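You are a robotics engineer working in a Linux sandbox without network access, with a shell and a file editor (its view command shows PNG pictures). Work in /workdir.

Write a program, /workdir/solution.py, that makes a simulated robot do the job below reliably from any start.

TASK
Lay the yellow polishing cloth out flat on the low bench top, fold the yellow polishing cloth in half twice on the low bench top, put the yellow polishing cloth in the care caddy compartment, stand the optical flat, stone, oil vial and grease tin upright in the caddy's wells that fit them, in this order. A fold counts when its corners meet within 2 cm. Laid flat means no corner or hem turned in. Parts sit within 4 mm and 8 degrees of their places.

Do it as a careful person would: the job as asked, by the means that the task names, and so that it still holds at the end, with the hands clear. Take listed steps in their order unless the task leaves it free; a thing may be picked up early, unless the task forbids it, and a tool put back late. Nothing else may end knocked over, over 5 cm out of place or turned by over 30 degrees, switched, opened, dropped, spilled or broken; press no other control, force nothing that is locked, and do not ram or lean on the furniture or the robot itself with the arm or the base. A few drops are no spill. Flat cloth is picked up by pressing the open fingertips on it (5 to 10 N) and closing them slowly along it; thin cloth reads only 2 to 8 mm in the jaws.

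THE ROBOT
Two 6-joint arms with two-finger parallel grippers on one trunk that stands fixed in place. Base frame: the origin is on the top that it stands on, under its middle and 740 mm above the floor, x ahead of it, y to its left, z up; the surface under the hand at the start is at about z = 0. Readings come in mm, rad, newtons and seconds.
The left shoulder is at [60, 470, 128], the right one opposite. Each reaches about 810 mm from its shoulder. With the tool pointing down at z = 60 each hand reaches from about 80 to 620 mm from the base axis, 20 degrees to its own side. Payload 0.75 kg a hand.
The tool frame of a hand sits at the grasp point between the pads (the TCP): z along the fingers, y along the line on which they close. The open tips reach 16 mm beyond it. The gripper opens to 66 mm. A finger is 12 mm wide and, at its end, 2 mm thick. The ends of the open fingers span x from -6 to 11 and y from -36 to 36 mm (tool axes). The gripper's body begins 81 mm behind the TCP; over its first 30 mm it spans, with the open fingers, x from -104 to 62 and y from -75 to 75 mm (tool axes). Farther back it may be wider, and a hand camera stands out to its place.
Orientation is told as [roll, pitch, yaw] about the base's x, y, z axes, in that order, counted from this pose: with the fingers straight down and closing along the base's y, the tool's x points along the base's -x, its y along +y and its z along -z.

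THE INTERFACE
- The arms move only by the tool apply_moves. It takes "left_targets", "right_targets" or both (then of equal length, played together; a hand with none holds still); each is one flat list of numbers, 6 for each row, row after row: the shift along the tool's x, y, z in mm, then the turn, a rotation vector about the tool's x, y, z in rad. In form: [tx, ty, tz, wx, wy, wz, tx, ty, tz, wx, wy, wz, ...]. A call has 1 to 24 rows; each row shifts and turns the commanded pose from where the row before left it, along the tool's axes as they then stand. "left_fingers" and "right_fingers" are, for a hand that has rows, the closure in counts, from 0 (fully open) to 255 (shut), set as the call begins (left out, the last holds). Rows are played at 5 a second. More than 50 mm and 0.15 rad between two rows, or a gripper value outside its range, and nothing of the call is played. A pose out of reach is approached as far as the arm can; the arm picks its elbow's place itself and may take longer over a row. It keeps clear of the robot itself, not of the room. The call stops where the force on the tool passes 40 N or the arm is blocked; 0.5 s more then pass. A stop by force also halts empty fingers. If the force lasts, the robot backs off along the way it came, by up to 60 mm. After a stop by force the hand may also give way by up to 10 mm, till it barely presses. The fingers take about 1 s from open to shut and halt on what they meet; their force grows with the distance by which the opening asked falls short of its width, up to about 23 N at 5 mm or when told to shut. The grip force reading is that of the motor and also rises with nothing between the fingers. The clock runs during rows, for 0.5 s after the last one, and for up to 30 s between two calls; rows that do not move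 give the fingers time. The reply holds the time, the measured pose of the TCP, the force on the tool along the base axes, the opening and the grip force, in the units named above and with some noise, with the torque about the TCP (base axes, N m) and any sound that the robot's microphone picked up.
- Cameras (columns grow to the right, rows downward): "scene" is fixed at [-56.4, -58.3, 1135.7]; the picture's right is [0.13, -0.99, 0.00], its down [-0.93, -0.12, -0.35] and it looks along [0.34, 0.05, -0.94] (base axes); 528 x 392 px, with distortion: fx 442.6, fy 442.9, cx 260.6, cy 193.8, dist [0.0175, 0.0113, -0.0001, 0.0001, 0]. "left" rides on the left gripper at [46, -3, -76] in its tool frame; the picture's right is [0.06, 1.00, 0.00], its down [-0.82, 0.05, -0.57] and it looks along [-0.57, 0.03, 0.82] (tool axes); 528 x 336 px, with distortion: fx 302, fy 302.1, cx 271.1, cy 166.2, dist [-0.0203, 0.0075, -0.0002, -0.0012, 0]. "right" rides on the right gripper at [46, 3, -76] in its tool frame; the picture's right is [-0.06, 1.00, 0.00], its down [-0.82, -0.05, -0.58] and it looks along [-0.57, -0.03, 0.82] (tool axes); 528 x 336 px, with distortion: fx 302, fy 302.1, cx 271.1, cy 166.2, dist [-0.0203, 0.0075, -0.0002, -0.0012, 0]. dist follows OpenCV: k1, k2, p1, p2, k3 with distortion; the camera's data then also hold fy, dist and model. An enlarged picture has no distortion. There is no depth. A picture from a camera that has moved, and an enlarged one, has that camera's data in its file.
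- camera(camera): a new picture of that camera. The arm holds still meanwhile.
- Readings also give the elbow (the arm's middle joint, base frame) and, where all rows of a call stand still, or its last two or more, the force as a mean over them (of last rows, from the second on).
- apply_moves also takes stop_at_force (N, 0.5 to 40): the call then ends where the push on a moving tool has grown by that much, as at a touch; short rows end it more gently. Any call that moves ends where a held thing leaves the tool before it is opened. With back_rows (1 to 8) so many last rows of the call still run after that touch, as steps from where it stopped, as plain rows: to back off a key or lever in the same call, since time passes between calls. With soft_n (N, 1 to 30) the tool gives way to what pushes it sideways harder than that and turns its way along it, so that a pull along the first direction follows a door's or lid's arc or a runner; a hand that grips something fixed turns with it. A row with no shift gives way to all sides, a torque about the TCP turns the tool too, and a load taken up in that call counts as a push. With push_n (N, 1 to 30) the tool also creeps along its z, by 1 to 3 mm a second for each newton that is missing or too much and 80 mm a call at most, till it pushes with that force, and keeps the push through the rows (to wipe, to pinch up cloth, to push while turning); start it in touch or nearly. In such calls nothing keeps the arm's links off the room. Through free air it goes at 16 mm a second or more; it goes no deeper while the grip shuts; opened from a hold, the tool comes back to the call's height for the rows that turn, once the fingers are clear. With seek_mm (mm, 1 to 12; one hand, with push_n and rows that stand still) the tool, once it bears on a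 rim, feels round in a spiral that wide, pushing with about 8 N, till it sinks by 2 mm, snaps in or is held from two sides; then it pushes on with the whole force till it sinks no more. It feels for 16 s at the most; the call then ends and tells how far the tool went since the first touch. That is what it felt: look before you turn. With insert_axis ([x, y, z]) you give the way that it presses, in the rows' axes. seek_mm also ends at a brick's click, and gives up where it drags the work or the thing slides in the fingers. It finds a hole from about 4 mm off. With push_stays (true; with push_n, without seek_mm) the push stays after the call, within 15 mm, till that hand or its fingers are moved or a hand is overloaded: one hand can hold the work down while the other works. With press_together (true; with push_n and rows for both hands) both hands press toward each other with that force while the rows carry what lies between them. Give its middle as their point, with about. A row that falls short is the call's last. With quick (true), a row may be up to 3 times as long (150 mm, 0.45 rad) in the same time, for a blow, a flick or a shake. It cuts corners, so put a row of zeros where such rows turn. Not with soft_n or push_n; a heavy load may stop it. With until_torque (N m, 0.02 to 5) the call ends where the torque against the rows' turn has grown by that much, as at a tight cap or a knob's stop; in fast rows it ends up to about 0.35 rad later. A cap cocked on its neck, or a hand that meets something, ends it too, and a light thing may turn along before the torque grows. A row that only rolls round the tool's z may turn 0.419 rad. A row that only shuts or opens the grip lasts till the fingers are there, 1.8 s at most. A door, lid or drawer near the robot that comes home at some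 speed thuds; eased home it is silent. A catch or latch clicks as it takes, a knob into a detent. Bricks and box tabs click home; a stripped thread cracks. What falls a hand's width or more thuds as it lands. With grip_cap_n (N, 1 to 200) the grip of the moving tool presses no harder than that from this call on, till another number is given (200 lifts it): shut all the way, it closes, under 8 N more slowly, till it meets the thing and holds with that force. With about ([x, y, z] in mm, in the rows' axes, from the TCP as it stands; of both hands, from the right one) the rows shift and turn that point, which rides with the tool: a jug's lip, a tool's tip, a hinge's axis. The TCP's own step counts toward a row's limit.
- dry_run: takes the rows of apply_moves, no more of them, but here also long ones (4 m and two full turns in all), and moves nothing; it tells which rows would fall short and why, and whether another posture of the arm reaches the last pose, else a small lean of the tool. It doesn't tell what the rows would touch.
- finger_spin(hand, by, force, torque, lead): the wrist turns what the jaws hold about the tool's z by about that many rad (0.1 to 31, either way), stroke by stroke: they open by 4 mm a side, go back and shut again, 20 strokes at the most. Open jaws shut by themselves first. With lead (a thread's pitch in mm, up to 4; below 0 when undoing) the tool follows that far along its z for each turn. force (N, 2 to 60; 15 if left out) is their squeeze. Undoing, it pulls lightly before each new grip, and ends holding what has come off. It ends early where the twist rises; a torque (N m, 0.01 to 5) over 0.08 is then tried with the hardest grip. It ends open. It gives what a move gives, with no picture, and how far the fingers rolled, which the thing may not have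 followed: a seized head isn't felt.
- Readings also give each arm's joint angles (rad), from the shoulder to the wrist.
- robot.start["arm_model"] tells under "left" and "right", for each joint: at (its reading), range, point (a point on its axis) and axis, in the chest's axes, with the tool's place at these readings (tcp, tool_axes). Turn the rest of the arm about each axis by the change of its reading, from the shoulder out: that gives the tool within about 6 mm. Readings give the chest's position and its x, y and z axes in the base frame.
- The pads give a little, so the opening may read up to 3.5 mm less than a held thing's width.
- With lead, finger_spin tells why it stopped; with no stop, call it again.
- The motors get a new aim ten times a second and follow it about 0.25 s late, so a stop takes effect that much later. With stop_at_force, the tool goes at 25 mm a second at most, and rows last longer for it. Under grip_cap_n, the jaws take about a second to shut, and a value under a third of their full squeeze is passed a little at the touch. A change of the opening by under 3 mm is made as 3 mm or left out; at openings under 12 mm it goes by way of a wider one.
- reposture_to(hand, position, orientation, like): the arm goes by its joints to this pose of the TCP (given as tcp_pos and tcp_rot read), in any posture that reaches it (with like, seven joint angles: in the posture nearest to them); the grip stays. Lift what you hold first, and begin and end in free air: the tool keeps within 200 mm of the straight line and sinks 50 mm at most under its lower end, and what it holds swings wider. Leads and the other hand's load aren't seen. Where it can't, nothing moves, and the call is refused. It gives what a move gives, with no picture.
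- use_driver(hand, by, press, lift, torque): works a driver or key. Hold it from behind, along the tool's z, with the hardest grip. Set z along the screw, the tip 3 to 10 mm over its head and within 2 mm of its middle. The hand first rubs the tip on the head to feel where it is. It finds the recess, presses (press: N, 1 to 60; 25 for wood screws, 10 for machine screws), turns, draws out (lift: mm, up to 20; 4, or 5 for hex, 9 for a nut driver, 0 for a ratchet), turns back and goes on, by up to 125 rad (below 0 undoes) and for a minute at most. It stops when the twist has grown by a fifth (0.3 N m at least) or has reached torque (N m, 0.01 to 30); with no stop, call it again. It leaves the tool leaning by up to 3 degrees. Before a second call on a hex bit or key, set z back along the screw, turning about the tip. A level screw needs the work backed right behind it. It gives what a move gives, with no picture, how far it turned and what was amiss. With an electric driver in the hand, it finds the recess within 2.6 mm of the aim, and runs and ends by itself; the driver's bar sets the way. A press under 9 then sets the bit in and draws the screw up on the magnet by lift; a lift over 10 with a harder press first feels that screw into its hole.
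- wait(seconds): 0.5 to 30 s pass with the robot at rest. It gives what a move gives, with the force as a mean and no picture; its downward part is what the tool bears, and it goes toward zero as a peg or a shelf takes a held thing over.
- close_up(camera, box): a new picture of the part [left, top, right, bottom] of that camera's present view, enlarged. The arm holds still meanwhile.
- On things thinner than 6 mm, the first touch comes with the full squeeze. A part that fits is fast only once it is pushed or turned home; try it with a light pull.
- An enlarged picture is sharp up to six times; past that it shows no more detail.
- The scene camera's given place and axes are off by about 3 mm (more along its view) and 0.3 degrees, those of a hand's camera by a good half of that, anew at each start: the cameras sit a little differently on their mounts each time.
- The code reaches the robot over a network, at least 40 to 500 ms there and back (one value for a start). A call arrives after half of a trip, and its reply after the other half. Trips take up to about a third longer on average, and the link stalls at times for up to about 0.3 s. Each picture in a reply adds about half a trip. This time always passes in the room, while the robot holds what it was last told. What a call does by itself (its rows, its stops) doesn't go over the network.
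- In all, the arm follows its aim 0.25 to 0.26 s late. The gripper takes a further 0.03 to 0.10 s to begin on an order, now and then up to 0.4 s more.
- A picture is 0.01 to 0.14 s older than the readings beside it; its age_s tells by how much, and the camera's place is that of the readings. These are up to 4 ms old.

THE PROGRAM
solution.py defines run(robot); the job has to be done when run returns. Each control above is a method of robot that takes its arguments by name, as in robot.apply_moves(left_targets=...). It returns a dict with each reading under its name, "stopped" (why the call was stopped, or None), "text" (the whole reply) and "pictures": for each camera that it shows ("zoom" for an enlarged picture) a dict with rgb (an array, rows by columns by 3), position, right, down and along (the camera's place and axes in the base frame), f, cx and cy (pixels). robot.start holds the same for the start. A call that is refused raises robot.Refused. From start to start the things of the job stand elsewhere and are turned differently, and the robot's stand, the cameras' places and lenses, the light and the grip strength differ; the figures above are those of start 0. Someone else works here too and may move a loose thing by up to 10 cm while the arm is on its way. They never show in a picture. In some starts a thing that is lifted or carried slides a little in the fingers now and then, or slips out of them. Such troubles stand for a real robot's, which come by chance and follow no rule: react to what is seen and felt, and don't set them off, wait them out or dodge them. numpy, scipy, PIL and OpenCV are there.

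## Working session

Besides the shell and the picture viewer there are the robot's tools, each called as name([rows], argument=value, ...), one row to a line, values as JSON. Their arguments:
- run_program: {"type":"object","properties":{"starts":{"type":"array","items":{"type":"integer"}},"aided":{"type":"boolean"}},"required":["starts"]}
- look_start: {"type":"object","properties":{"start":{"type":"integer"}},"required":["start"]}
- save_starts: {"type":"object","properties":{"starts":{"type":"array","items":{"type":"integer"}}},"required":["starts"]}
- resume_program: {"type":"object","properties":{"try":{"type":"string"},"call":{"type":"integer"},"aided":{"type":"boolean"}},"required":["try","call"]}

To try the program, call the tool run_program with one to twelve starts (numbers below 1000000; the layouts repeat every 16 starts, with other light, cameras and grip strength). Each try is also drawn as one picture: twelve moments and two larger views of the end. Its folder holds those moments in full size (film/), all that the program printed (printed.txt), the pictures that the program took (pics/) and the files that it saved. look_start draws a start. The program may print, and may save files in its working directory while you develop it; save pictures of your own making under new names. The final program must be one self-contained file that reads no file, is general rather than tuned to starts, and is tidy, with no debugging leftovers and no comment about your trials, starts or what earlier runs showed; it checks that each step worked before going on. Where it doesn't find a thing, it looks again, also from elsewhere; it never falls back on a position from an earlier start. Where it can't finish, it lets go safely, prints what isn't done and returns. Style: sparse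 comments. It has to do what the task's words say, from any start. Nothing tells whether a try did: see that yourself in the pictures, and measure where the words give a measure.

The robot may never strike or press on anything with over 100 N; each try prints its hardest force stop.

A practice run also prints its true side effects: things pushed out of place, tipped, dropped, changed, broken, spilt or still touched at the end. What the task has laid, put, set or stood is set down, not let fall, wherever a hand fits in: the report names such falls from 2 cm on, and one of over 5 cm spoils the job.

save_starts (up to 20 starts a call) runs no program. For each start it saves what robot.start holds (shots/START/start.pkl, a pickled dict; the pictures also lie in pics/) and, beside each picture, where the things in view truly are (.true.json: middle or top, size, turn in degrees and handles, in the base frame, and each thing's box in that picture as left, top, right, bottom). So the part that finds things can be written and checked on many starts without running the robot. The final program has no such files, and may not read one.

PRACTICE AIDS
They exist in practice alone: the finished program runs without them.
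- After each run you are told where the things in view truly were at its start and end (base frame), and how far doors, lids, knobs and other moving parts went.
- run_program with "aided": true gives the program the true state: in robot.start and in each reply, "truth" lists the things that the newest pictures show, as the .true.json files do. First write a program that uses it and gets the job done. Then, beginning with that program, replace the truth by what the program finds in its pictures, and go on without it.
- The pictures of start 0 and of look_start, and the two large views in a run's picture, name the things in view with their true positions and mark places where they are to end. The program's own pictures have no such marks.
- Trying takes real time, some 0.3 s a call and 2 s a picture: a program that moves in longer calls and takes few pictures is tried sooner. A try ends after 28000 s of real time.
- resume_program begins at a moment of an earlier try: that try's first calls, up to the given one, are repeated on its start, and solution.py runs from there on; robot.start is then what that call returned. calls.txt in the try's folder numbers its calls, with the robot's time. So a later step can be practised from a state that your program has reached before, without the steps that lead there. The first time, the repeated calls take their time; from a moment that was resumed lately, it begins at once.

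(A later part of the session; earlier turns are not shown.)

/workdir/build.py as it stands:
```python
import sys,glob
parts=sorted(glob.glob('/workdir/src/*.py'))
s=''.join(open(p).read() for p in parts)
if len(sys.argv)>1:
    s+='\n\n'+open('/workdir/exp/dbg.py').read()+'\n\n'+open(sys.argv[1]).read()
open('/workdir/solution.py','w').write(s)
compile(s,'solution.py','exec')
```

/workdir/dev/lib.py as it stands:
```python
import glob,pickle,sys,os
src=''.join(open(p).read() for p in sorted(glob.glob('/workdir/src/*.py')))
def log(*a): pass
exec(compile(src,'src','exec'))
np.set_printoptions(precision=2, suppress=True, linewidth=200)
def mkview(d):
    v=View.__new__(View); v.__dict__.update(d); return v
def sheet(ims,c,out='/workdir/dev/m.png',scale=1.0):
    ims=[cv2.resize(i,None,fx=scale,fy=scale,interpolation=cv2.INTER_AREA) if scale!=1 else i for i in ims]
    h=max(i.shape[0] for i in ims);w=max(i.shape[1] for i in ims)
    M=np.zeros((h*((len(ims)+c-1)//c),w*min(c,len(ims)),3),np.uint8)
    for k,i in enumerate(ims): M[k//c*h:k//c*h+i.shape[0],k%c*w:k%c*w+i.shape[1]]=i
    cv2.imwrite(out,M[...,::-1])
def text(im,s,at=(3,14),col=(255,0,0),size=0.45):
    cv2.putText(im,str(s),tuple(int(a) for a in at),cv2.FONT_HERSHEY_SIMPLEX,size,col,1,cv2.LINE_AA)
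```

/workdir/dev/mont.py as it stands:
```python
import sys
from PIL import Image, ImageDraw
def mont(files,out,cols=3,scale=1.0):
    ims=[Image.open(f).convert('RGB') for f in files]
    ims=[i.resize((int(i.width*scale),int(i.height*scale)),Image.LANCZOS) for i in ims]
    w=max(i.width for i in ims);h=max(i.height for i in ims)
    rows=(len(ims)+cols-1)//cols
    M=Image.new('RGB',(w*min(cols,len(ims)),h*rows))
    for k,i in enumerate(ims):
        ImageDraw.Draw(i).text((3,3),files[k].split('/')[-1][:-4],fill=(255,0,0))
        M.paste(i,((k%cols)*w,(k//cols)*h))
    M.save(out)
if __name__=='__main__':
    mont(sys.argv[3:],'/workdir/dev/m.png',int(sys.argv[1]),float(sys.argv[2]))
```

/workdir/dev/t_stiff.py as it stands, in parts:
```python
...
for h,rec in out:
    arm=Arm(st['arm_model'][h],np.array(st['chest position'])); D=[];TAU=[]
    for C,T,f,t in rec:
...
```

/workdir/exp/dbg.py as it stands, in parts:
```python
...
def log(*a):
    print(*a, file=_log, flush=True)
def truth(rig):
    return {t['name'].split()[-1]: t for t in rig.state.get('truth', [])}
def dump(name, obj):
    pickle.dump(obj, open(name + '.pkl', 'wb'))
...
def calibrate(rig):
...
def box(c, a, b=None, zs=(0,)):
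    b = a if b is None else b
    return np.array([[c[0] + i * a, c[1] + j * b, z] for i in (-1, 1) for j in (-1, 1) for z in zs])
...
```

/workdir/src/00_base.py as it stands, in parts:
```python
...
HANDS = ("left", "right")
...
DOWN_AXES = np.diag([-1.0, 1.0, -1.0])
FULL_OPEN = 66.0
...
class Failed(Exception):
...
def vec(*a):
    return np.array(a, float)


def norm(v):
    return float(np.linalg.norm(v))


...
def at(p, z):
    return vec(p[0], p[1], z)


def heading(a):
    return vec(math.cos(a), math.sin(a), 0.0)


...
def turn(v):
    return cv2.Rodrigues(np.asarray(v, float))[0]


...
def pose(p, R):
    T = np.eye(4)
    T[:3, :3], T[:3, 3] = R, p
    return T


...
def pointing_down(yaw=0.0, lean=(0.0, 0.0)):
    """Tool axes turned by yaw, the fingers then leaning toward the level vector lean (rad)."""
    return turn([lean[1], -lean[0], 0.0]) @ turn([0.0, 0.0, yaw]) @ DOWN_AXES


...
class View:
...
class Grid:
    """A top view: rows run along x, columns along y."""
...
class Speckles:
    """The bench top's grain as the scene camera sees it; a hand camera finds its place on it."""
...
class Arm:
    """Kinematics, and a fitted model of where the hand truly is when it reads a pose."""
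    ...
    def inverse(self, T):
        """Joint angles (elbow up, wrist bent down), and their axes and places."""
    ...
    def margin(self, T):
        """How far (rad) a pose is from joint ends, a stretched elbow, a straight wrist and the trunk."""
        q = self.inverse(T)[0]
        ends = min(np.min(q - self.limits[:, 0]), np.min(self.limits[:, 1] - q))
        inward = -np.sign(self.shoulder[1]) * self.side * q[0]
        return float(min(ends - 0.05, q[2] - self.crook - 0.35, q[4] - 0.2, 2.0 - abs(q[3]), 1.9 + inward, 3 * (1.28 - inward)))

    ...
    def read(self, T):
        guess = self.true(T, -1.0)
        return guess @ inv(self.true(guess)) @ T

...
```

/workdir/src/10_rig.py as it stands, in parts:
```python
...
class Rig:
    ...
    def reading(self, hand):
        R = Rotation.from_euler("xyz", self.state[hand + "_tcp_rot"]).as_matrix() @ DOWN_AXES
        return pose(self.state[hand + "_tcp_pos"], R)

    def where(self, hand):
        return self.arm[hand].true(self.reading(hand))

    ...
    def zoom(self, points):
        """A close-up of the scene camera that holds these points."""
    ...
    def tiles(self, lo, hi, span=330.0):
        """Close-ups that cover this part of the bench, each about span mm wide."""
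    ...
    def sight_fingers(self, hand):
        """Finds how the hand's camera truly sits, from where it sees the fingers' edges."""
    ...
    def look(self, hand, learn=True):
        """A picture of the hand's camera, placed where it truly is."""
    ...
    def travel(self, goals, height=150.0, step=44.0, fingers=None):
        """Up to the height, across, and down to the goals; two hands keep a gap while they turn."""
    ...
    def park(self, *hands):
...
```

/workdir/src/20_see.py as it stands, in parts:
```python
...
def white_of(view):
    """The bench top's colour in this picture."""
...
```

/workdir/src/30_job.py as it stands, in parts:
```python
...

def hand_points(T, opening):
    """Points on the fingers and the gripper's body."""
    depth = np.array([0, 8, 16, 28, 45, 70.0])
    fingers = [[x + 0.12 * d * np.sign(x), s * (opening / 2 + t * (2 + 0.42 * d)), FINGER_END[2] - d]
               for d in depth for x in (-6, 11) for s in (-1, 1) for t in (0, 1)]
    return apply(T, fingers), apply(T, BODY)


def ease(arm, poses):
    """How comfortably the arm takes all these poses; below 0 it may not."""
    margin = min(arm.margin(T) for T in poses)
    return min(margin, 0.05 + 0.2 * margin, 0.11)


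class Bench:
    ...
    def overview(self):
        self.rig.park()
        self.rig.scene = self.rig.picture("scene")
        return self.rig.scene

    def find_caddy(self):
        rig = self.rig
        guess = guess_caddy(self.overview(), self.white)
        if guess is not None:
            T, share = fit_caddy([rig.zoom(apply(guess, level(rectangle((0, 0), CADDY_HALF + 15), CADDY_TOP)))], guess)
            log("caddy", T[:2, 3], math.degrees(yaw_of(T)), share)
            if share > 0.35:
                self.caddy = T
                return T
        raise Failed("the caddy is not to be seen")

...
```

```bash
cd /workdir; grep -E "^(left|right) False" runs/009_start*/log.txt; python3 - <<'E'
import re
p='/workdir/src/30_job.py'; s=open(p).read()
s=s.replace('''    def find_caddy(self):''','''    def calibrate(self):
        """Maps the bench's grain, and learns from it how each arm's readings err."""
        rig = self.rig
        self.overview()
        self.white = white_of(rig.scene)
        rig.speckles = Speckles(rig.tiles((60, -470), (620, 540)), Grid((0, -560), (680, 600)))
        for hand in HANDS:
            side, sighted, fixes = np.sign(rig.arm[hand].shoulder[1]), False, 0
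            for x, y, yaw, lean in SURVEY[hand]:
                rig.travel({hand: pose(vec(x, y, 130), pointing_down(yaw, lean))}, fingers={hand: FULL_OPEN})
                sighted = sighted or rig.sight_fingers(hand)
                fixes += rig.look(hand).fixed
                log(hand, sighted, fixes, rig.mount_error[hand])
                if fixes >= 3 and sighted:
                    break
            if not fixes:
                raise Failed("the %s hand's camera finds no bearings on the bench" % hand)
            rig.park(hand)

    def find_caddy(self):''')
s=s.replace("            side, sighted, fixes = np.sign(rig.arm[hand].shoulder[1]), False, 0","            sighted, fixes = False, 0")
s=s.replace('''

def hand_points''','''
SURVEY = {"left": [(400, 170, -0.2, (0, 0)), (260, 60, -1.6, (0.1, -0.3)), (200, 120, -0.4, (-0.2, 0.1)),
                   (420, 150, -2.2, (0, 0)), (330, 230, -1.0, (0, 0)), (300, 40, 0.5, (0, -0.2))],
          "right": [(180, -100, 1.6, (0, 0)), (260, 60, 0.3, (0.1, 0.4)), (230, -20, 2.2, (0.3, 0.1)),
                    (400, -90, 1.2, (0, 0)), (300, -380, -0.4, (0, 0)), (330, 0, 1.0, (0.2, 0.3))]}


def hand_points''',1)
open(p,'w').write(s)
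p='/workdir/exp/dbg.py'; s=open(p).read()
s+='''
def dump_cal(rig):
    dump('cal', ((rig.speckles.map.astype(np.float16), rig.speckles.known), {h: (rig.arm[h].fit, rig.arm[h].doubt) for h in HANDS}, rig.scene.__dict__, rig.mount_error))
def restore(rig, run):
    c = pickle.load(open('/workdir/runs/%s/cal.pkl' % run, 'rb')); (m, k), fits, scene = c[:3]
    rig.speckles = Speckles([], Grid((0, -560), (680, 600))); rig.speckles.map, rig.speckles.known = m.astype(np.float32), k
    for h in HANDS: rig.arm[h].fit, rig.arm[h].doubt = fits[h]
    rig.scene.__dict__.update(scene)
    if len(c) > 3: rig.mount_error = c[3]
    else:
        for h,x in (('left',vec(1.0,2.0,0.4)),('right',vec(-0.3,-0.6,-0.6))):
            rig.mount_error[h]=x; rig.arm[h].fit[12:15]+=x/1.5
'''
open(p,'w').write(s)
E
cat > exp/e36.py <<'E'
def run(robot):
    rig=Rig(robot); bench=Bench(rig); h='left'; arm=rig.arm[h]; t0=time.time()
    bench.calibrate(); dump_cal(rig); bench.overview(); T=truth(rig); data={'truth':T,'scene':rig.scene.__dict__,'white':bench.white}
    data['tiles']=[v.__dict__ for v in rig.tiles((100,120),(440,560),330)]
    names=[n for n in ('flat','stone','vial','tin') if n in T]; log(names,len(data['tiles']))
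    for n in names:
        data[n]=[rig.zoom(np.array(T[n]['centre'])+box((0,0),50)).__dict__]
    for n in names:
        P=np.array(T[n]['centre'],float); C=[]
        for yaw in np.radians(np.arange(-180,180,20)):
            W=pose(at(P-heading(yaw)*55,128),pointing_down(yaw))
            if ease(arm,[W])>0.06 and norm((W[:3,3]-arm.shoulder)[:2])>200: C.append((arm.inverse(W)[0][5],W))
        C.sort(key=lambda c:c[0])
        for r in (-1.3,0,1.3):
            if not C: break
            W=min(C,key=lambda c:abs(c[0]-r))[1]
            try: rig.travel({h:W},128)
            except Failed as e: log(n,'FAILED',W[:3,3],rig.state['text'][-300:]); continue
            b=rig.where(h); v=rig.look(h); v.tool=rig.where(h); data[n].append(v.__dict__); log(n,r,v.fixed,rig.where(h)[:3,3]-b[:3,3])
    dump('parts',data); log('wall',time.time()-t0,rig.state['time_s'])
E
python3 build.py exp/e36.py
```

```text
(no output)
```

run_program(starts=[0,1,2,3,4,5,6,7,9,11,13,15], aided=true)

```text
start 0: the program ran to its end; ended at 139 s after 91 calls; force stops 0; side effects: none; picture: runs/054_start0/film.png
truly, at the start (base frame, mm): yellow polishing cloth middle [420.0, 336.0, 20.0], its own corners [[476.0, 338.0, 1.0], [420.0, 444.0, 16.0], [404.0, 343.0, 84.0], [357.0, 239.0, 1.0]], 24% lying open; low bench top top [230.0, -200.0, 0.0], turned 90.0 degrees; care caddy compartment top [417.0, -125.0, 5.0], turned 161.0 degrees; wooden care caddy middle [405.0, -158.0, 11.0], turned 161.0 degrees; round optical flat middle [302.0, 496.0, 34.0], turned -50.0 degrees; red deburring stone middle [232.0, 338.0, 35.0], turned 44.0 degrees; small oil vial middle [245.0, 252.0, 54.0], turned 174.0 degrees; small grease tin middle [267.0, 402.0, 36.0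], turned 88.0 degrees; grey care kit board middle [266.0, 375.0, 9.0], turned 88.0 degrees
truly, at the end (base frame, mm): yellow polishing cloth middle [420.0, 336.0, 20.0], its own corners [[476.0, 338.0, 1.0], [420.0, 444.0, 16.0], [404.0, 343.0, 84.0], [357.0, 239.0, 1.0]], 24% lying open; low bench top top [230.0, -200.0, 0.0], turned 90.0 degrees; care caddy compartment top [417.0, -125.0, 5.0], turned 161.0 degrees; wooden care caddy middle [405.0, -158.0, 11.0], turned 161.0 degrees; round optical flat middle [302.0, 496.0, 34.0], turned -50.0 degrees; red deburring stone middle [232.0, 338.0, 35.0], turned 44.0 degrees; small oil vial middle [245.0, 252.0, 54.0], turned 174.0 degrees; small grease tin middle [267.0, 402.0, 36.0], turned 88.0 degrees; grey care kit board middle [266.0, 375.0, 9.0], turned 88.0 degrees

start 1: the program ran to its end; ended at 184 s after 98 calls; force stops 0; side effects: none; picture: runs/054_start1/film.png
truly, at the start (base frame, mm): yellow polishing cloth middle [495.0, 391.0, 22.0], its own corners [[538.0, 412.0, 1.0], [456.0, 480.0, 1.0], [553.0, 392.0, 1.0], [508.0, 238.0, 1.0]], 21% lying open; low bench top top [230.0, -200.0, 0.0], turned 90.0 degrees; care caddy compartment top [440.0, -223.0, 5.0], turned 6.0 degrees; wooden care caddy middle [436.0, -189.0, 11.0], turned 6.0 degrees; round optical flat middle [223.0, 482.0, 34.0], turned -4.0 degrees; red deburring stone middle [230.0, 322.0, 35.0], turned -124.0 degrees; small oil vial middle [331.0, 261.0, 14.0], turned -89.0 degrees; small grease tin middle [342.0, 400.0, 18.0], turned -89.0 degrees; grey care kit board middle [256.0, 375.0, 9.0], turned 89.0 degrees
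truly, at the end (base frame, mm): yellow polishing cloth middle [495.0, 391.0, 22.0], its own corners [[538.0, 412.0, 1.0], [456.0, 480.0, 1.0], [553.0, 392.0, 1.0], [508.0, 238.0, 1.0]], 21% lying open; low bench top top [230.0, -200.0, 0.0], turned 90.0 degrees; care caddy compartment top [440.0, -223.0, 5.0], turned 6.0 degrees; wooden care caddy middle [436.0, -189.0, 11.0], turned 6.0 degrees; round optical flat middle [223.0, 482.0, 34.0], turned -4.0 degrees; red deburring stone middle [230.0, 322.0, 35.0], turned -124.0 degrees; small oil vial middle [331.0, 261.0, 14.0], turned -89.0 degrees; small grease tin middle [342.0, 400.0, 18.0], turned -89.0 degrees; grey care kit board middle [256.0, 375.0, 9.0], turned 89.0 degrees

start 2: the program crashed; ended at 58 s after 48 calls; force stops 0; side effects: none; picture: runs/054_start2/film.png
truly, at the start (base frame, mm): yellow polishing cloth middle [489.0, 368.0, 22.0], its own corners [[537.0, 363.0, 1.0], [501.0, 458.0, 1.0], [549.0, 340.0, 11.0], [413.0, 237.0, 1.0]], 22% lying open; low bench top top [230.0, -200.0, 0.0], turned 90.0 degrees; care caddy compartment top [429.0, -220.0, 5.0], turned 142.0 degrees; wooden care caddy middle [408.0, -248.0, 11.0], turned 142.0 degrees; round optical flat middle [235.0, 467.0, 34.0], turned -59.0 degrees; red deburring stone middle [230.0, 386.0, 35.0], turned 106.0 degrees; small oil vial middle [335.0, 214.0, 14.0], turned -165.0 degrees; small grease tin middle [298.0, 402.0, 36.0], turned 79.0 degrees; grey care kit board middle [265.0, 370.0, 9.0], turned 100.0 degrees
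truly, at the end (base frame, mm): yellow polishing cloth middle [489.0, 368.0, 22.0], its own corners [[537.0, 363.0, 1.0], [501.0, 458.0, 1.0], [549.0, 340.0, 11.0], [413.0, 237.0, 1.0]], 22% lying open; low bench top top [230.0, -200.0, 0.0], turned 90.0 degrees; care caddy compartment top [429.0, -220.0, 5.0], turned 142.0 degrees; wooden care caddy middle [408.0, -248.0, 11.0], turned 142.0 degrees; round optical flat middle [235.0, 467.0, 34.0], turned -59.0 degrees; red deburring stone middle [230.0, 386.0, 35.0], turned 106.0 degrees; small oil vial middle [335.0, 214.0, 14.0], turned -165.0 degrees; small grease tin middle [298.0, 402.0, 36.0], turned 79.0 degrees; grey care kit board middle [265.0, 370.0, 9.0], turned 100.0 degrees
Traceback (most recent call last):
  File "solution.py", line 1124, in run
    bench.calibrate(); dump_cal(rig); bench.overview(); T=truth(rig); data={'truth':T,'scene':rig.scene.__dict__,'white':bench.white}
    ~~~~~~~~~~~~~~~^^
  File "solution.py", line 797, in calibrate
    rig.park(hand)
    ~~~~~~~~^^^^^^
  File "solution.py", line 481, in park
    self.travel(goals, 200.0)
    ~~~~~~~~~~~^^^^^^^^^^^^^^
  File "solution.py", line 471, in travel
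    raise Failed("a hand did not get to its place")
<run_path>.Failed: a hand did not get to its place

start 3: the program ran to its end; ended at 139 s after 96 calls; force stops 0; side effects: none; picture: runs/054_start3/film.png
truly, at the start (base frame, mm): yellow polishing cloth middle [539.0, 371.0, 20.0], its own corners [[598.0, 403.0, 3.0], [514.0, 431.0, 1.0], [492.0, 428.0, 34.0], [562.0, 249.0, 1.0]], 24% lying open; low bench top top [280.0, -200.0, 0.0], turned 90.0 degrees; care caddy compartment top [460.0, -242.0, 5.0], turned 10.0 degrees; wooden care caddy middle [454.0, -208.0, 11.0], turned 10.0 degrees; round optical flat middle [344.0, 466.0, 34.0], turned 7.0 degrees; red deburring stone middle [331.0, 397.0, 35.0], turned 177.0 degrees; small oil vial middle [162.0, 305.0, 14.0], turned 67.0 degrees; small grease tin middle [323.0, 237.0, 18.0], turned -112.0 degrees; grey care kit board middle [288.0, 359.0, 9.0], turned 68.0 degrees
truly, at the end (base frame, mm): yellow polishing cloth middle [539.0, 371.0, 20.0], its own corners [[598.0, 403.0, 3.0], [514.0, 431.0, 1.0], [492.0, 428.0, 34.0], [562.0, 249.0, 1.0]], 24% lying open; low bench top top [280.0, -200.0, 0.0], turned 90.0 degrees; care caddy compartment top [460.0, -242.0, 5.0], turned 10.0 degrees; wooden care caddy middle [454.0, -208.0, 11.0], turned 10.0 degrees; round optical flat middle [344.0, 466.0, 34.0], turned 7.0 degrees; red deburring stone middle [331.0, 397.0, 35.0], turned 177.0 degrees; small oil vial middle [162.0, 305.0, 14.0], turned 67.0 degrees; small grease tin middle [323.0, 237.0, 18.0], turned -112.0 degrees; grey care kit board middle [288.0, 359.0, 9.0], turned 68.0 degrees

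start 4: the program ran to its end; ended at 153 s after 92 calls; force stops 0; side effects: none; picture: runs/054_start4/film.png
truly, at the start (base frame, mm): yellow polishing cloth middle [447.0, 386.0, 19.0], its own corners [[493.0, 380.0, 1.0], [451.0, 470.0, 1.0], [510.0, 340.0, 1.0], [386.0, 249.0, 1.0]], 22% lying open; low bench top top [180.0, -150.0, 0.0], turned 90.0 degrees; care caddy compartment top [344.0, -243.0, 5.0], turned -13.0 degrees; wooden care caddy middle [352.0, -209.0, 11.0], turned -13.0 degrees; round optical flat middle [231.0, 529.0, 22.0], turned -2.0 degrees; red deburring stone middle [124.0, 329.0, 17.0], turned 177.0 degrees; small oil vial middle [206.0, 187.0, 14.0], turned 173.0 degrees; small grease tin middle [226.0, 366.0, 36.0], turned 158.0 degrees; grey care kit board middle [194.0, 357.0, 9.0], turned 81.0 degrees
truly, at the end (base frame, mm): yellow polishing cloth middle [447.0, 386.0, 19.0], its own corners [[493.0, 380.0, 1.0], [451.0, 470.0, 1.0], [510.0, 340.0, 1.0], [386.0, 249.0, 1.0]], 22% lying open; low bench top top [180.0, -150.0, 0.0], turned 90.0 degrees; care caddy compartment top [344.0, -243.0, 5.0], turned -13.0 degrees; wooden care caddy middle [352.0, -209.0, 11.0], turned -13.0 degrees; round optical flat middle [231.0, 529.0, 22.0], turned -2.0 degrees; red deburring stone middle [124.0, 329.0, 17.0], turned 177.0 degrees; small oil vial middle [206.0, 187.0, 14.0], turned 173.0 degrees; small grease tin middle [226.0, 366.0, 36.0], turned 158.0 degrees; grey care kit board middle [194.0, 357.0, 9.0], turned 81.0 degrees

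start 5: the program crashed; ended at 67 s after 46 calls; force stops 0; side effects: none; picture: runs/054_start5/film.png
truly, at the start (base frame, mm): yellow polishing cloth middle [487.0, 410.0, 19.0], its own corners [[534.0, 423.0, 1.0], [481.0, 524.0, 1.0], [548.0, 390.0, 8.0], [447.0, 286.0, 1.0]], 21% lying open; low bench top top [230.0, -200.0, 0.0], turned 90.0 degrees; care caddy compartment top [359.0, -232.0, 5.0], turned -152.0 degrees; wooden care caddy middle [375.0, -263.0, 11.0], turned -152.0 degrees; round optical flat middle [297.0, 409.0, 25.0], turned 175.0 degrees; red deburring stone middle [246.0, 251.0, 9.0], turned 9.0 degrees; small oil vial middle [178.0, 307.0, 54.0], turned 43.0 degrees; small grease tin middle [205.0, 390.0, 36.0], turned 99.0 degrees; grey care kit board middle [218.0, 356.0, 9.0], turned 70.0 degrees
truly, at the end (base frame, mm): yellow polishing cloth middle [487.0, 410.0, 19.0], its own corners [[534.0, 423.0, 1.0], [481.0, 524.0, 1.0], [548.0, 390.0, 8.0], [447.0, 286.0, 1.0]], 21% lying open; low bench top top [230.0, -200.0, 0.0], turned 90.0 degrees; wooden care caddy middle [375.0, -263.0, 11.0], turned -152.0 degrees; round optical flat middle [297.0, 409.0, 25.0], turned 175.0 degrees; red deburring stone middle [246.0, 251.0, 9.0], turned 9.0 degrees; small oil vial middle [178.0, 307.0, 54.0], turned 43.0 degrees; small grease tin middle [205.0, 390.0, 36.0], turned 99.0 degrees; grey care kit board middle [218.0, 356.0, 9.0], turned 70.0 degrees
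Traceback (most recent call last):
  File "solution.py", line 1124, in run
    bench.calibrate(); dump_cal(rig); bench.overview(); T=truth(rig); data={'truth':T,'scene':rig.scene.__dict__,'white':bench.white}
    ~~~~~~~~~~~~~~~^^
  File "solution.py", line 797, in calibrate
    rig.park(hand)
    ~~~~~~~~^^^^^^
  File "solution.py", line 481, in park
    self.travel(goals, 200.0)
    ~~~~~~~~~~~^^^^^^^^^^^^^^
  File "solution.py", line 471, in travel
    raise Failed("a hand did not get to its place")
<run_path>.Failed: a hand did not get to its place

start 6: the program ran to its end; ended at 152 s after 90 calls; force stops 0; side effects: none; picture: runs/054_start6/film.png
truly, at the start (base frame, mm): yellow polishing cloth middle [459.0, 325.0, 19.0], its own corners [[507.0, 325.0, 1.0], [454.0, 419.0, 1.0], [518.0, 327.0, 14.0], [424.0, 189.0, 1.0]], 21% lying open; low bench top top [230.0, -200.0, 0.0], turned 90.0 degrees; care caddy compartment top [388.0, -300.0, 5.0], turned -84.0 degrees; wooden care caddy middle [423.0, -296.0, 11.0], turned -84.0 degrees; round optical flat middle [293.0, 235.0, 34.0], turned 90.0 degrees; red deburring stone middle [229.0, 221.0, 35.0], turned -28.0 degrees; small oil vial middle [217.0, 145.0, 14.0], turned -70.0 degrees; small grease tin middle [269.0, 310.0, 36.0], turned 144.0 degrees; grey care kit board middle [251.0, 276.0, 9.0], turned 110.0 degrees
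truly, at the end (base frame, mm): yellow polishing cloth middle [459.0, 325.0, 19.0], its own corners [[507.0, 325.0, 1.0], [454.0, 419.0, 1.0], [518.0, 327.0, 14.0], [424.0, 189.0, 1.0]], 21% lying open; low bench top top [230.0, -200.0, 0.0], turned 90.0 degrees; care caddy compartment top [388.0, -300.0, 5.0], turned -84.0 degrees; wooden care caddy middle [423.0, -296.0, 11.0], turned -84.0 degrees; round optical flat middle [293.0, 235.0, 34.0], turned 90.0 degrees; red deburring stone middle [229.0, 221.0, 35.0], turned -28.0 degrees; small oil vial middle [217.0, 145.0, 14.0], turned -70.0 degrees; small grease tin middle [269.0, 310.0, 36.0], turned 144.0 degrees; grey care kit board middle [251.0, 276.0, 9.0], turned 110.0 degrees

start 7: the program ran to its end; ended at 139 s after 89 calls; force stops 0; side effects: none; picture: runs/054_start7/film.png
truly, at the start (base frame, mm): yellow polishing cloth middle [481.0, 404.0, 17.0], its own corners [[524.0, 398.0, 1.0], [473.0, 495.0, 1.0], [560.0, 425.0, 12.0], [405.0, 276.0, 1.0]], 22% lying open; low bench top top [230.0, -150.0, 0.0], turned 90.0 degrees; care caddy compartment top [348.0, -211.0, 5.0], turned -69.0 degrees; wooden care caddy middle [381.0, -198.0, 11.0], turned -69.0 degrees; round optical flat middle [273.0, 523.0, 34.0], turned 160.0 degrees; red deburring stone middle [248.0, 340.0, 29.0], turned 69.0 degrees; small oil vial middle [398.0, 316.0, 14.0], turned -96.0 degrees; small grease tin middle [389.0, 512.0, 18.0], turned 95.0 degrees; grey care kit board middle [304.0, 427.0, 9.0], turned 89.0 degrees
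truly, at the end (base frame, mm): yellow polishing cloth middle [481.0, 404.0, 17.0], its own corners [[524.0, 398.0, 1.0], [473.0, 495.0, 1.0], [560.0, 425.0, 12.0], [405.0, 276.0, 1.0]], 22% lying open; low bench top top [230.0, -150.0, 0.0], turned 90.0 degrees; care caddy compartment top [348.0, -211.0, 5.0], turned -69.0 degrees; wooden care caddy middle [381.0, -198.0, 11.0], turned -69.0 degrees; round optical flat middle [273.0, 523.0, 34.0], turned 160.0 degrees; red deburring stone middle [248.0, 340.0, 29.0], turned 69.0 degrees; small oil vial middle [398.0, 316.0, 14.0], turned -96.0 degrees; small grease tin middle [389.0, 512.0, 18.0], turned 95.0 degrees; grey care kit board middle [304.0, 427.0, 9.0], turned 89.0 degrees

start 9: the program ran to its end; ended at 172 s after 97 calls; force stops 0; side effects: none; picture: runs/054_start9/film.png
truly, at the start (base frame, mm): yellow polishing cloth middle [509.0, 318.0, 18.0], its own corners [[553.0, 319.0, 1.0], [501.0, 398.0, 1.0], [573.0, 329.0, 5.0], [446.0, 218.0, 1.0]], 22% lying open; low bench top top [230.0, -200.0, 0.0], turned 90.0 degrees; care caddy compartment top [442.0, -281.0, 5.0], turned -8.0 degrees; wooden care caddy middle [447.0, -246.0, 11.0], turned -8.0 degrees; round optical flat middle [258.0, 430.0, 34.0], turned 174.0 degrees; red deburring stone middle [308.0, 295.0, 9.0], turned 164.0 degrees; small oil vial middle [202.0, 218.0, 54.0], turned 142.0 degrees; small grease tin middle [173.0, 361.0, 18.0], turned -105.0 degrees; grey care kit board middle [241.0, 320.0, 9.0], turned 74.0 degrees
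truly, at the end (base frame, mm): yellow polishing cloth middle [509.0, 318.0, 18.0], its own corners [[553.0, 319.0, 1.0], [501.0, 398.0, 1.0], [573.0, 329.0, 5.0], [446.0, 218.0, 1.0]], 22% lying open; low bench top top [230.0, -200.0, 0.0], turned 90.0 degrees; care caddy compartment top [442.0, -281.0, 5.0], turned -8.0 degrees; wooden care caddy middle [447.0, -246.0, 11.0], turned -8.0 degrees; round optical flat middle [258.0, 430.0, 34.0], turned 174.0 degrees; red deburring stone middle [308.0, 295.0, 9.0], turned 164.0 degrees; small oil vial middle [202.0, 218.0, 54.0], turned 142.0 degrees; small grease tin middle [173.0, 361.0, 18.0], turned -105.0 degrees; grey care kit board middle [241.0, 320.0, 9.0], turned 74.0 degrees

start 11: the program ran to its end; ended at 155 s after 102 calls; force stops 0; side effects: none; picture: runs/054_start11/film.png
truly, at the start (base frame, mm): yellow polishing cloth middle [522.0, 449.0, 20.0], its own corners [[570.0, 465.0, 1.0], [501.0, 567.0, 1.0], [591.0, 447.0, 1.0], [498.0, 327.0, 1.0]], 21% lying open; low bench top top [230.0, -150.0, 0.0], turned 90.0 degrees; care caddy compartment top [347.0, -239.0, 5.0], turned -73.0 degrees; wooden care caddy middle [381.0, -229.0, 11.0], turned -73.0 degrees; round optical flat middle [204.0, 520.0, 22.0], turned -155.0 degrees; red deburring stone middle [325.0, 322.0, 9.0], turned 34.0 degrees; small oil vial middle [229.0, 326.0, 54.0], turned 146.0 degrees; small grease tin middle [256.0, 382.0, 36.0], turned 87.0 degrees; grey care kit board middle [255.0, 354.0, 9.0], turned 87.0 degrees
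truly, at the end (base frame, mm): yellow polishing cloth middle [522.0, 449.0, 20.0], its own corners [[570.0, 465.0, 1.0], [501.0, 567.0, 1.0], [591.0, 447.0, 1.0], [498.0, 327.0, 1.0]], 21% lying open; low bench top top [230.0, -150.0, 0.0], turned 90.0 degrees; care caddy compartment top [347.0, -239.0, 5.0], turned -73.0 degrees; wooden care caddy middle [381.0, -229.0, 11.0], turned -73.0 degrees; round optical flat middle [204.0, 520.0, 22.0], turned -155.0 degrees; red deburring stone middle [325.0, 322.0, 9.0], turned 34.0 degrees; small oil vial middle [229.0, 326.0, 54.0], turned 146.0 degrees; small grease tin middle [256.0, 382.0, 36.0], turned 87.0 degrees; grey care kit board middle [255.0, 354.0, 9.0], turned 87.0 degrees

start 13: the program ran to its end; ended at 132 s after 99 calls; force stops 0; side effects: none; picture: runs/054_start13/film.png
truly, at the start (base frame, mm): yellow polishing cloth middle [487.0, 368.0, 18.0], its own corners [[530.0, 388.0, 1.0], [440.0, 444.0, 1.0], [528.0, 427.0, 6.0], [465.0, 230.0, 1.0]], 22% lying open; low bench top top [230.0, -200.0, 0.0], turned 90.0 degrees; care caddy compartment top [374.0, -143.0, 5.0], turned -127.0 degrees; wooden care caddy middle [402.0, -163.0, 11.0], turned -127.0 degrees; round optical flat middle [306.0, 417.0, 22.0], turned 101.0 degrees; red deburring stone middle [194.0, 228.0, 9.0], turned 41.0 degrees; small oil vial middle [338.0, 328.0, 14.0], turned -78.0 degrees; small grease tin middle [213.0, 377.0, 36.0], turned 155.0 degrees; grey care kit board middle [253.0, 295.0, 9.0], turned 101.0 degrees
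truly, at the end (base frame, mm): yellow polishing cloth middle [487.0, 368.0, 18.0], its own corners [[530.0, 388.0, 1.0], [440.0, 444.0, 1.0], [528.0, 427.0, 6.0], [465.0, 230.0, 1.0]], 22% lying open; low bench top top [230.0, -200.0, 0.0], turned 90.0 degrees; care caddy compartment top [374.0, -143.0, 5.0], turned -127.0 degrees; wooden care caddy middle [402.0, -163.0, 11.0], turned -127.0 degrees; round optical flat middle [306.0, 417.0, 22.0], turned 101.0 degrees; red deburring stone middle [194.0, 228.0, 9.0], turned 41.0 degrees; small oil vial middle [338.0, 328.0, 14.0], turned -78.0 degrees; small grease tin middle [213.0, 377.0, 36.0], turned 155.0 degrees; grey care kit board middle [253.0, 295.0, 9.0], turned 101.0 degrees

start 15: the program ran to its end; ended at 151 s after 96 calls; force stops 0; side effects: none; picture: runs/054_start15/film.png
truly, at the start (base frame, mm): yellow polishing cloth middle [471.0, 363.0, 21.0], its own corners [[527.0, 377.0, 1.0], [456.0, 460.0, 1.0], [549.0, 370.0, 1.0], [431.0, 242.0, 1.0]], 22% lying open; low bench top top [230.0, -150.0, 0.0], turned 90.0 degrees; care caddy compartment top [361.0, -55.0, 5.0], turned -134.0 degrees; wooden care caddy middle [386.0, -79.0, 11.0], turned -134.0 degrees; round optical flat middle [224.0, 499.0, 34.0], turned 51.0 degrees; red deburring stone middle [260.0, 285.0, 35.0], turned 176.0 degrees; small oil vial middle [327.0, 460.0, 14.0], turned 82.0 degrees; small grease tin middle [313.0, 383.0, 18.0], turned -98.0 degrees; grey care kit board middle [230.0, 388.0, 9.0], turned 86.0 degrees
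truly, at the end (base frame, mm): yellow polishing cloth middle [471.0, 363.0, 21.0], its own corners [[527.0, 377.0, 1.0], [456.0, 460.0, 1.0], [549.0, 370.0, 1.0], [431.0, 242.0, 1.0]], 22% lying open; low bench top top [230.0, -150.0, 0.0], turned 90.0 degrees; care caddy compartment top [361.0, -55.0, 5.0], turned -134.0 degrees; wooden care caddy middle [386.0, -79.0, 11.0], turned -134.0 degrees; round optical flat middle [224.0, 499.0, 34.0], turned 51.0 degrees; red deburring stone middle [260.0, 285.0, 35.0], turned 176.0 degrees; small oil vial middle [327.0, 460.0, 14.0], turned 82.0 degrees; small grease tin middle [313.0, 383.0, 18.0], turned -98.0 degrees; grey care kit board middle [230.0, 388.0, 9.0], turned 86.0 degrees
```

```bash
cd /workdir/runs; for s in 2 5 1 9; do echo == $s; cut -c1-400 054_start$s/log.txt; done; tail -3 054_start2/calls.txt | cut -c1-700; grep -h "^\(left\|right\) True 3" 054_start*/log.txt | wc -l; grep -h -c False 054_start*/log.txt | tr '\n' ' '
```

```text
== 2
left True 1 [0.9 0.8 1.6]
left True 2 [0.9 0.8 1.6]
left True 3 [0.9 0.8 1.6]
right True 1 [-0.7 -0.8  2.1]
right True 2 [-0.7 -0.8  2.1]
right True 3 [-0.7 -0.8  2.1]
SHORT right [ 204.2 -721.4  250. ] [431.8 -77.9 224.1] call 48 []
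== 5
left True 1 [ 0.6 -1.3 -2.8]
left True 2 [ 0.6 -1.3 -2.8]
left True 3 [ 0.6 -1.3 -2.8]
right True 1 [1.9 0.4 0.1]
right True 2 [1.9 0.4 0.1]
right True 3 [1.9 0.4 0.1]
SHORT right [ 204.1 -721.7  250. ] [344.7 -34.6 184. ] call 46 []
== 1
left True 1 [ 2.1  0.6 -0.1]
left True 2 [ 2.1  0.6 -0.1]
left True 3 [ 2.1  0.6 -0.1]
right True 1 [ 1.   0.  -1.9]
right True 2 [ 1.   0.  -1.9]
right True 3 [ 1.   0.  -1.9]
['flat', 'stone', 'vial', 'tin'] 6
flat -1.3 False [0. 0. 0.]
flat 0 False [0. 0. 0.]
flat 1.3 False [0. 0. 0.]
stone -1.3 True [1.5 0.2 1. ]
stone 0 True [0.2 0.1 0.2]
stone 1.3 True [ 0.4 -0.3  0.4]
vial -1.3 True [ 0.   0.  -0.1]
vial 0 True [ 0. -0.  0.]
vial 1.3 True [ 0.  -0.2 -0. ]
tin -1.3 True [0.  0.3 0.1]
tin 0 True [-0.   0.1  0.2]
tin 1.3 True [ 0.3 -0.1  0. ]
wall 199.8044695854187 183.5
== 9
left True 1 [-2.3 -0.9  1.5]
left True 2 [-2.3 -0.9  1.5]
left True 3 [-2.3 -0.9  1.5]
right True 1 [ 3.  -1.2 -2. ]
right True 2 [ 3.  -1.2 -2. ]
right True 3 [ 3.  -1.2 -2. ]
['flat', 'stone', 'vial', 'tin'] 6
flat -1.3 True [ 0.2 -1.   0.2]
flat 0 True [ 0.3 -0.  -0.2]
flat 1.3 True [0.  0.6 0.2]
stone -1.3 True [-0.3 -0.2  0.1]
stone 0 True [ 0.  -0.2 -0. ]
stone 1.3 True [ 0.2 -0.2 -0. ]
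vial -1.3 True [-0.1 -0.2  0. ]
vial 0 True [-0.  -0.1  0. ]
vial 1.3 True [ 0.1 -0.  -0. ]
tin -1.3 True [-0.2 -0.1 -0.1]
tin 0 True [-0. -0. -0.]
tin 1.3 True [ 0.2  0.1 -0. ]
wall 174.8720977306366 171.5
46 53.9 s camera
47 55.1 s apply_moves
48 57.5 s apply_moves
24
0 3 1 0 0 0 0 2 0 0 2 0 
```

```bash
cd /workdir; ls runs/054_start2 runs/054_start2/film; python3 dev/mont.py 3 0.6 $(ls runs/054_start2/film/*.png | tail -4 | head -3) $(ls runs/054_start5/film/*.png | tail -4 | head -3)
```

```text
runs/054_start2:
calls.txt
film
film.png
log.txt
pics
printed.txt
solution.py

runs/054_start2/film:
00_0s.png
01_0s.png
02_6s.png
03_7s.png
04_17s.png
05_22s.png
06_28s.png
07_34s.png
08_41s.png
09_47s.png
10_53s.png
11_58s.png
```

View /workdir/dev/m.png

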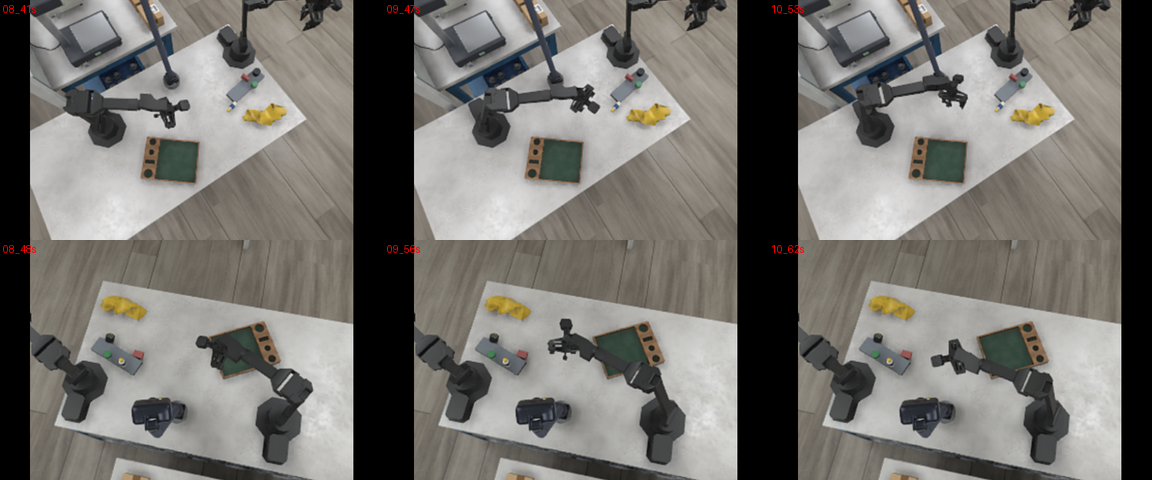

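```bash
cd /workdir; cat > exp/e37.py <<'E'
def run(robot):
    rig=Rig(robot); h='right'
    log(rig.state['right_joint angles'], rig.reading(h)[:3,3], rig.arm[h].inverse(rig.reading(h))[0].round(2).tolist())
    c=rig.call
    def call(name,**a):
        if name=='apply_moves':
            R=np.array(a['right_targets']).reshape(-1,6); T=rig.reading(h)
            for r in R:
                T=T@pose(r[:3],turn(r[3:])); log(T[:3,3],rig.arm[h].inverse(T)[0].round(2).tolist(),round(rig.arm[h].margin(T),2))
            log(robot.dry_run(right_targets=a['right_targets'])['text'][:500])
        r=c(name,**a); log(r['text'][:900]); return r
    rig.call=call
    try: rig.park('right')
    except Failed as e: log(e)
E
python3 build.py exp/e37.py
```

```text
(no output)
```

resume_program(try="054_start2", call=46)

```text
start 2: the program ran to its end; ended at 54 s after 1 calls; force stops 0; side effects: none; picture: runs/055_start2/film.png
truly, at the start (base frame, mm): yellow polishing cloth middle [489.0, 368.0, 22.0], its own corners [[537.0, 363.0, 1.0], [501.0, 458.0, 1.0], [549.0, 340.0, 11.0], [413.0, 237.0, 1.0]], 22% lying open; low bench top top [230.0, -200.0, 0.0], turned 90.0 degrees; care caddy compartment top [429.0, -220.0, 5.0], turned 142.0 degrees; wooden care caddy middle [408.0, -248.0, 11.0], turned 142.0 degrees; round optical flat middle [235.0, 467.0, 34.0], turned -59.0 degrees; red deburring stone middle [230.0, 386.0, 35.0], turned 106.0 degrees; small oil vial middle [335.0, 214.0, 14.0], turned -165.0 degrees; small grease tin middle [298.0, 402.0, 36.0], turned 79.0 degrees; grey care kit board middle [265.0, 370.0, 9.0], turned 100.0 degrees
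truly, at the end (base frame, mm): yellow polishing cloth middle [489.0, 368.0, 22.0], its own corners [[537.0, 363.0, 1.0], [501.0, 458.0, 1.0], [549.0, 340.0, 11.0], [413.0, 237.0, 1.0]], 22% lying open; low bench top top [230.0, -200.0, 0.0], turned 90.0 degrees; care caddy compartment top [429.0, -220.0, 5.0], turned 142.0 degrees; wooden care caddy middle [408.0, -248.0, 11.0], turned 142.0 degrees; round optical flat middle [235.0, 467.0, 34.0], turned -59.0 degrees; red deburring stone middle [230.0, 386.0, 35.0], turned 106.0 degrees; small oil vial middle [335.0, 214.0, 14.0], turned -165.0 degrees; small grease tin middle [298.0, 402.0, 36.0], turned 79.0 degrees; grey care kit board middle [265.0, 370.0, 9.0], turned 100.0 degrees
```

```bash
cd /workdir; cat runs/055*/log.txt | cut -c1-300 | head -60
```

```text
[1.339, 0.346, 0.0, 1.421, -0.349, 1.257, -0.819] [233.4 -19.8 144.6] [1.34, 0.35, 1.42, -0.35, 1.26, -0.82]
the right hand cannot reach [233. -20. 172.]
```

```bash
cd /workdir/dev; cat > fake.py <<'E'
from lib import *
class Fake:
    def __init__(s,k=0):
        s.start=pickle.load(open(f'/workdir/shots/{k}/start.pkl','rb'))
def fake_rig(k=0):
    rig=Rig.__new__(Rig); rig.robot=Fake(k); rig.state=dict(rig.robot.start)
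    chest=np.array(rig.state['chest position'],float)
    rig.arm={h:Arm(rig.state['arm_model'][h],chest) for h in HANDS}; rig.scene=View(rig.state['pictures']['scene']); rig.speckles=None
    rig.mount_error={h:np.zeros(3) for h in HANDS}
    return rig
def put(rig,h,T):
    rig.state[h+'_tcp_pos']=T[:3,3].tolist(); rig.state[h+'_tcp_rot']=Rotation.from_matrix(T[:3,:3]@DOWN_AXES).as_euler('xyz').tolist()
if __name__=='__main__':
    rig=fake_rig(); h='right'; put(rig,h,pose(vec(230,-20,130),pointing_down(2.2,(0.3,0.1))))
    def play(paths,fingers=None,**o):
        for T in paths[h]:
            a=rig.arm[h]; print(T[:3,3],a.inverse(T)[0],round(a.margin(T),2),round(norm(T[:3,3]-a.hand*T[:3,2]-a.shoulder)))
        put(rig,h,T)
    rig.play=play; rig.park(h)
E
python3 fake.py
```

```text
[230. -20. 165.] [ 1.32  0.31  1.4  -0.28  1.27 -0.82] -0.11 499
[230. -20. 200.] [ 1.32  0.3   1.3  -0.27  1.38 -0.85] -0.11 516
[230. -20. 200.] [ 1.32  0.3   1.3  -0.27  1.38 -0.85] -0.11 516
[256.81 -43.96 201.67] [ 1.25  0.26  1.35 -0.26  1.37 -0.81] 0.1 508
[283.61 -67.91 203.33] [ 1.17  0.23  1.38 -0.25  1.37 -0.78] 0.33 502
[310.42 -91.87 205.  ] [ 1.09  0.21  1.4  -0.25  1.38 -0.76] 0.57 499
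[ 337.23 -115.83  206.67] [ 1.01  0.2   1.41 -0.23  1.39 -0.73] 0.76 498
[ 364.03 -139.78  208.33] [ 0.92  0.2   1.4  -0.22  1.4  -0.71] 0.75 500
[ 378.45 -169.91  210.  ] [ 0.85  0.17  1.44 -0.22  1.4  -0.68] 0.75 493
[ 392.86 -200.04  211.67] [ 0.78  0.14  1.47 -0.21  1.4  -0.64] 0.74 488
[ 407.27 -230.17  213.33] [ 0.7   0.12  1.48 -0.2   1.41 -0.62] 0.74 484
[ 421.69 -260.3   215.  ] [ 0.61  0.11  1.49 -0.19  1.42 -0.59] 0.73 484
[ 436.1  -290.43  216.67] [ 0.53  0.11  1.48 -0.18  1.43 -0.57] 0.72 485
[ 437.67 -321.24  218.33] [ 0.46  0.08  1.52 -0.17  1.44 -0.54] 0.71 478
[ 439.23 -352.05  220.  ] [ 0.38  0.05  1.54 -0.16  1.44 -0.51] 0.71 474
[ 440.8  -382.86  221.67] [ 0.3   0.04  1.56 -0.15  1.45 -0.48] 0.7 471
[ 442.37 -413.67  223.33] [ 0.22  0.03  1.56 -0.14  1.46 -0.45] 0.69 470
[ 443.93 -444.47  225.  ] [ 0.14  0.03  1.56 -0.13  1.47 -0.43] 0.68 471
[ 434.37 -471.1   226.67] [ 0.06 -0.01  1.59 -0.13  1.48 -0.4 ] 0.67 465
[ 424.81 -497.74  228.33] [-0.01 -0.03  1.61 -0.12  1.49 -0.37] 0.66 460
[ 415.25 -524.37  230.  ] [-0.09 -0.05  1.63 -0.11  1.5  -0.34] 0.65 458
[ 405.69 -551.    231.67] [-0.18 -0.06  1.63 -0.1   1.51 -0.31] 0.64 457
[ 396.12 -577.63  233.33] [-0.26 -0.06  1.63 -0.09  1.52 -0.29] 0.63 457
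[ 378.76 -596.63  235.  ] [-0.33 -0.09  1.65 -0.08  1.53 -0.25] 0.62 452
[ 361.39 -615.64  236.67] [-0.41 -0.11  1.67 -0.07  1.54 -0.22] 0.61 448
[ 344.02 -634.64  238.33] [-0.49 -0.13  1.69 -0.06  1.55 -0.2 ] 0.6 445
[ 326.65 -653.64  240.  ] [-0.57 -0.14  1.69 -0.05  1.56 -0.17] 0.59 444
[ 309.29 -672.65  241.67] [-0.65 -0.14  1.69 -0.04  1.57 -0.15] 0.58 445
[ 288.25 -682.41  243.33] [-0.73 -0.17  1.71 -0.04  1.58 -0.11] 0.57 440
[ 267.21 -692.17  245.  ] [-0.8  -0.19  1.73 -0.03  1.59 -0.08] 0.56 437
[ 246.17 -701.93  246.67] [-0.88 -0.21  1.74 -0.02  1.6  -0.05] 0.55 434
[ 225.13 -711.69  248.33] [-0.97 -0.22  1.74 -0.01  1.61 -0.02] 0.54 433
[ 204.1  -721.45  250.  ] [-1.05 -0.23  1.74 -0.    1.62 -0.  ] 0.52 433
[ 204.1  -721.45  250.  ] [-1.05 -0.23  1.74  0.    1.62 -0.  ] 0.52 433
[ 204.1  -721.45  250.  ] [-1.05 -0.23  1.74  0.    1.62 -0.  ] 0.52 433
```

```bash
cd /workdir; python3 - <<'E'
p='/workdir/src/30_job.py'; s=open(p).read()
s=s.replace("(230, -20, 2.2, (0.3, 0.1))","(290, -30, 2.2, (0.3, 0.1))").replace("(180, -100, 1.6, (0, 0))","(190, -110, 1.6, (0, 0))").replace("(260, 60, 0.3, (0.1, 0.4))","(270, 50, 0.3, (0.1, 0.4))")
open(p,'w').write(s)
E
cd dev; cat > t.py <<'E'
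from fake import *
rig=fake_rig()
for h in HANDS: print([round(rig.arm[h].margin(pose(vec(x,y,130),pointing_down(yaw,lean))),2) for x,y,yaw,lean in SURVEY[h]])
ims=[]
for s,n in ((0,'flat'),(6,'flat'),(4,'flat'),(13,'flat'),(7,'stone'),(1,'tin'),(0,'vial'),(3,'vial')):
    D=pickle.load(open(f'/workdir/runs/054_start{s}/parts.pkl','rb'))
    for d in D[n][1:4:2]:
        im=mkview(d).rgb[::-1,::-1].copy(); text(im,(s,n)); ims.append(im)
sheet(ims,4,scale=.75)
E
python3 t.py
```

```text
[0.78, 0.55, 0.49, 0.71, 0.9, 0.78]
[0.17, 0.35, 0.29, 0.53, 0.86, 0.66]
```

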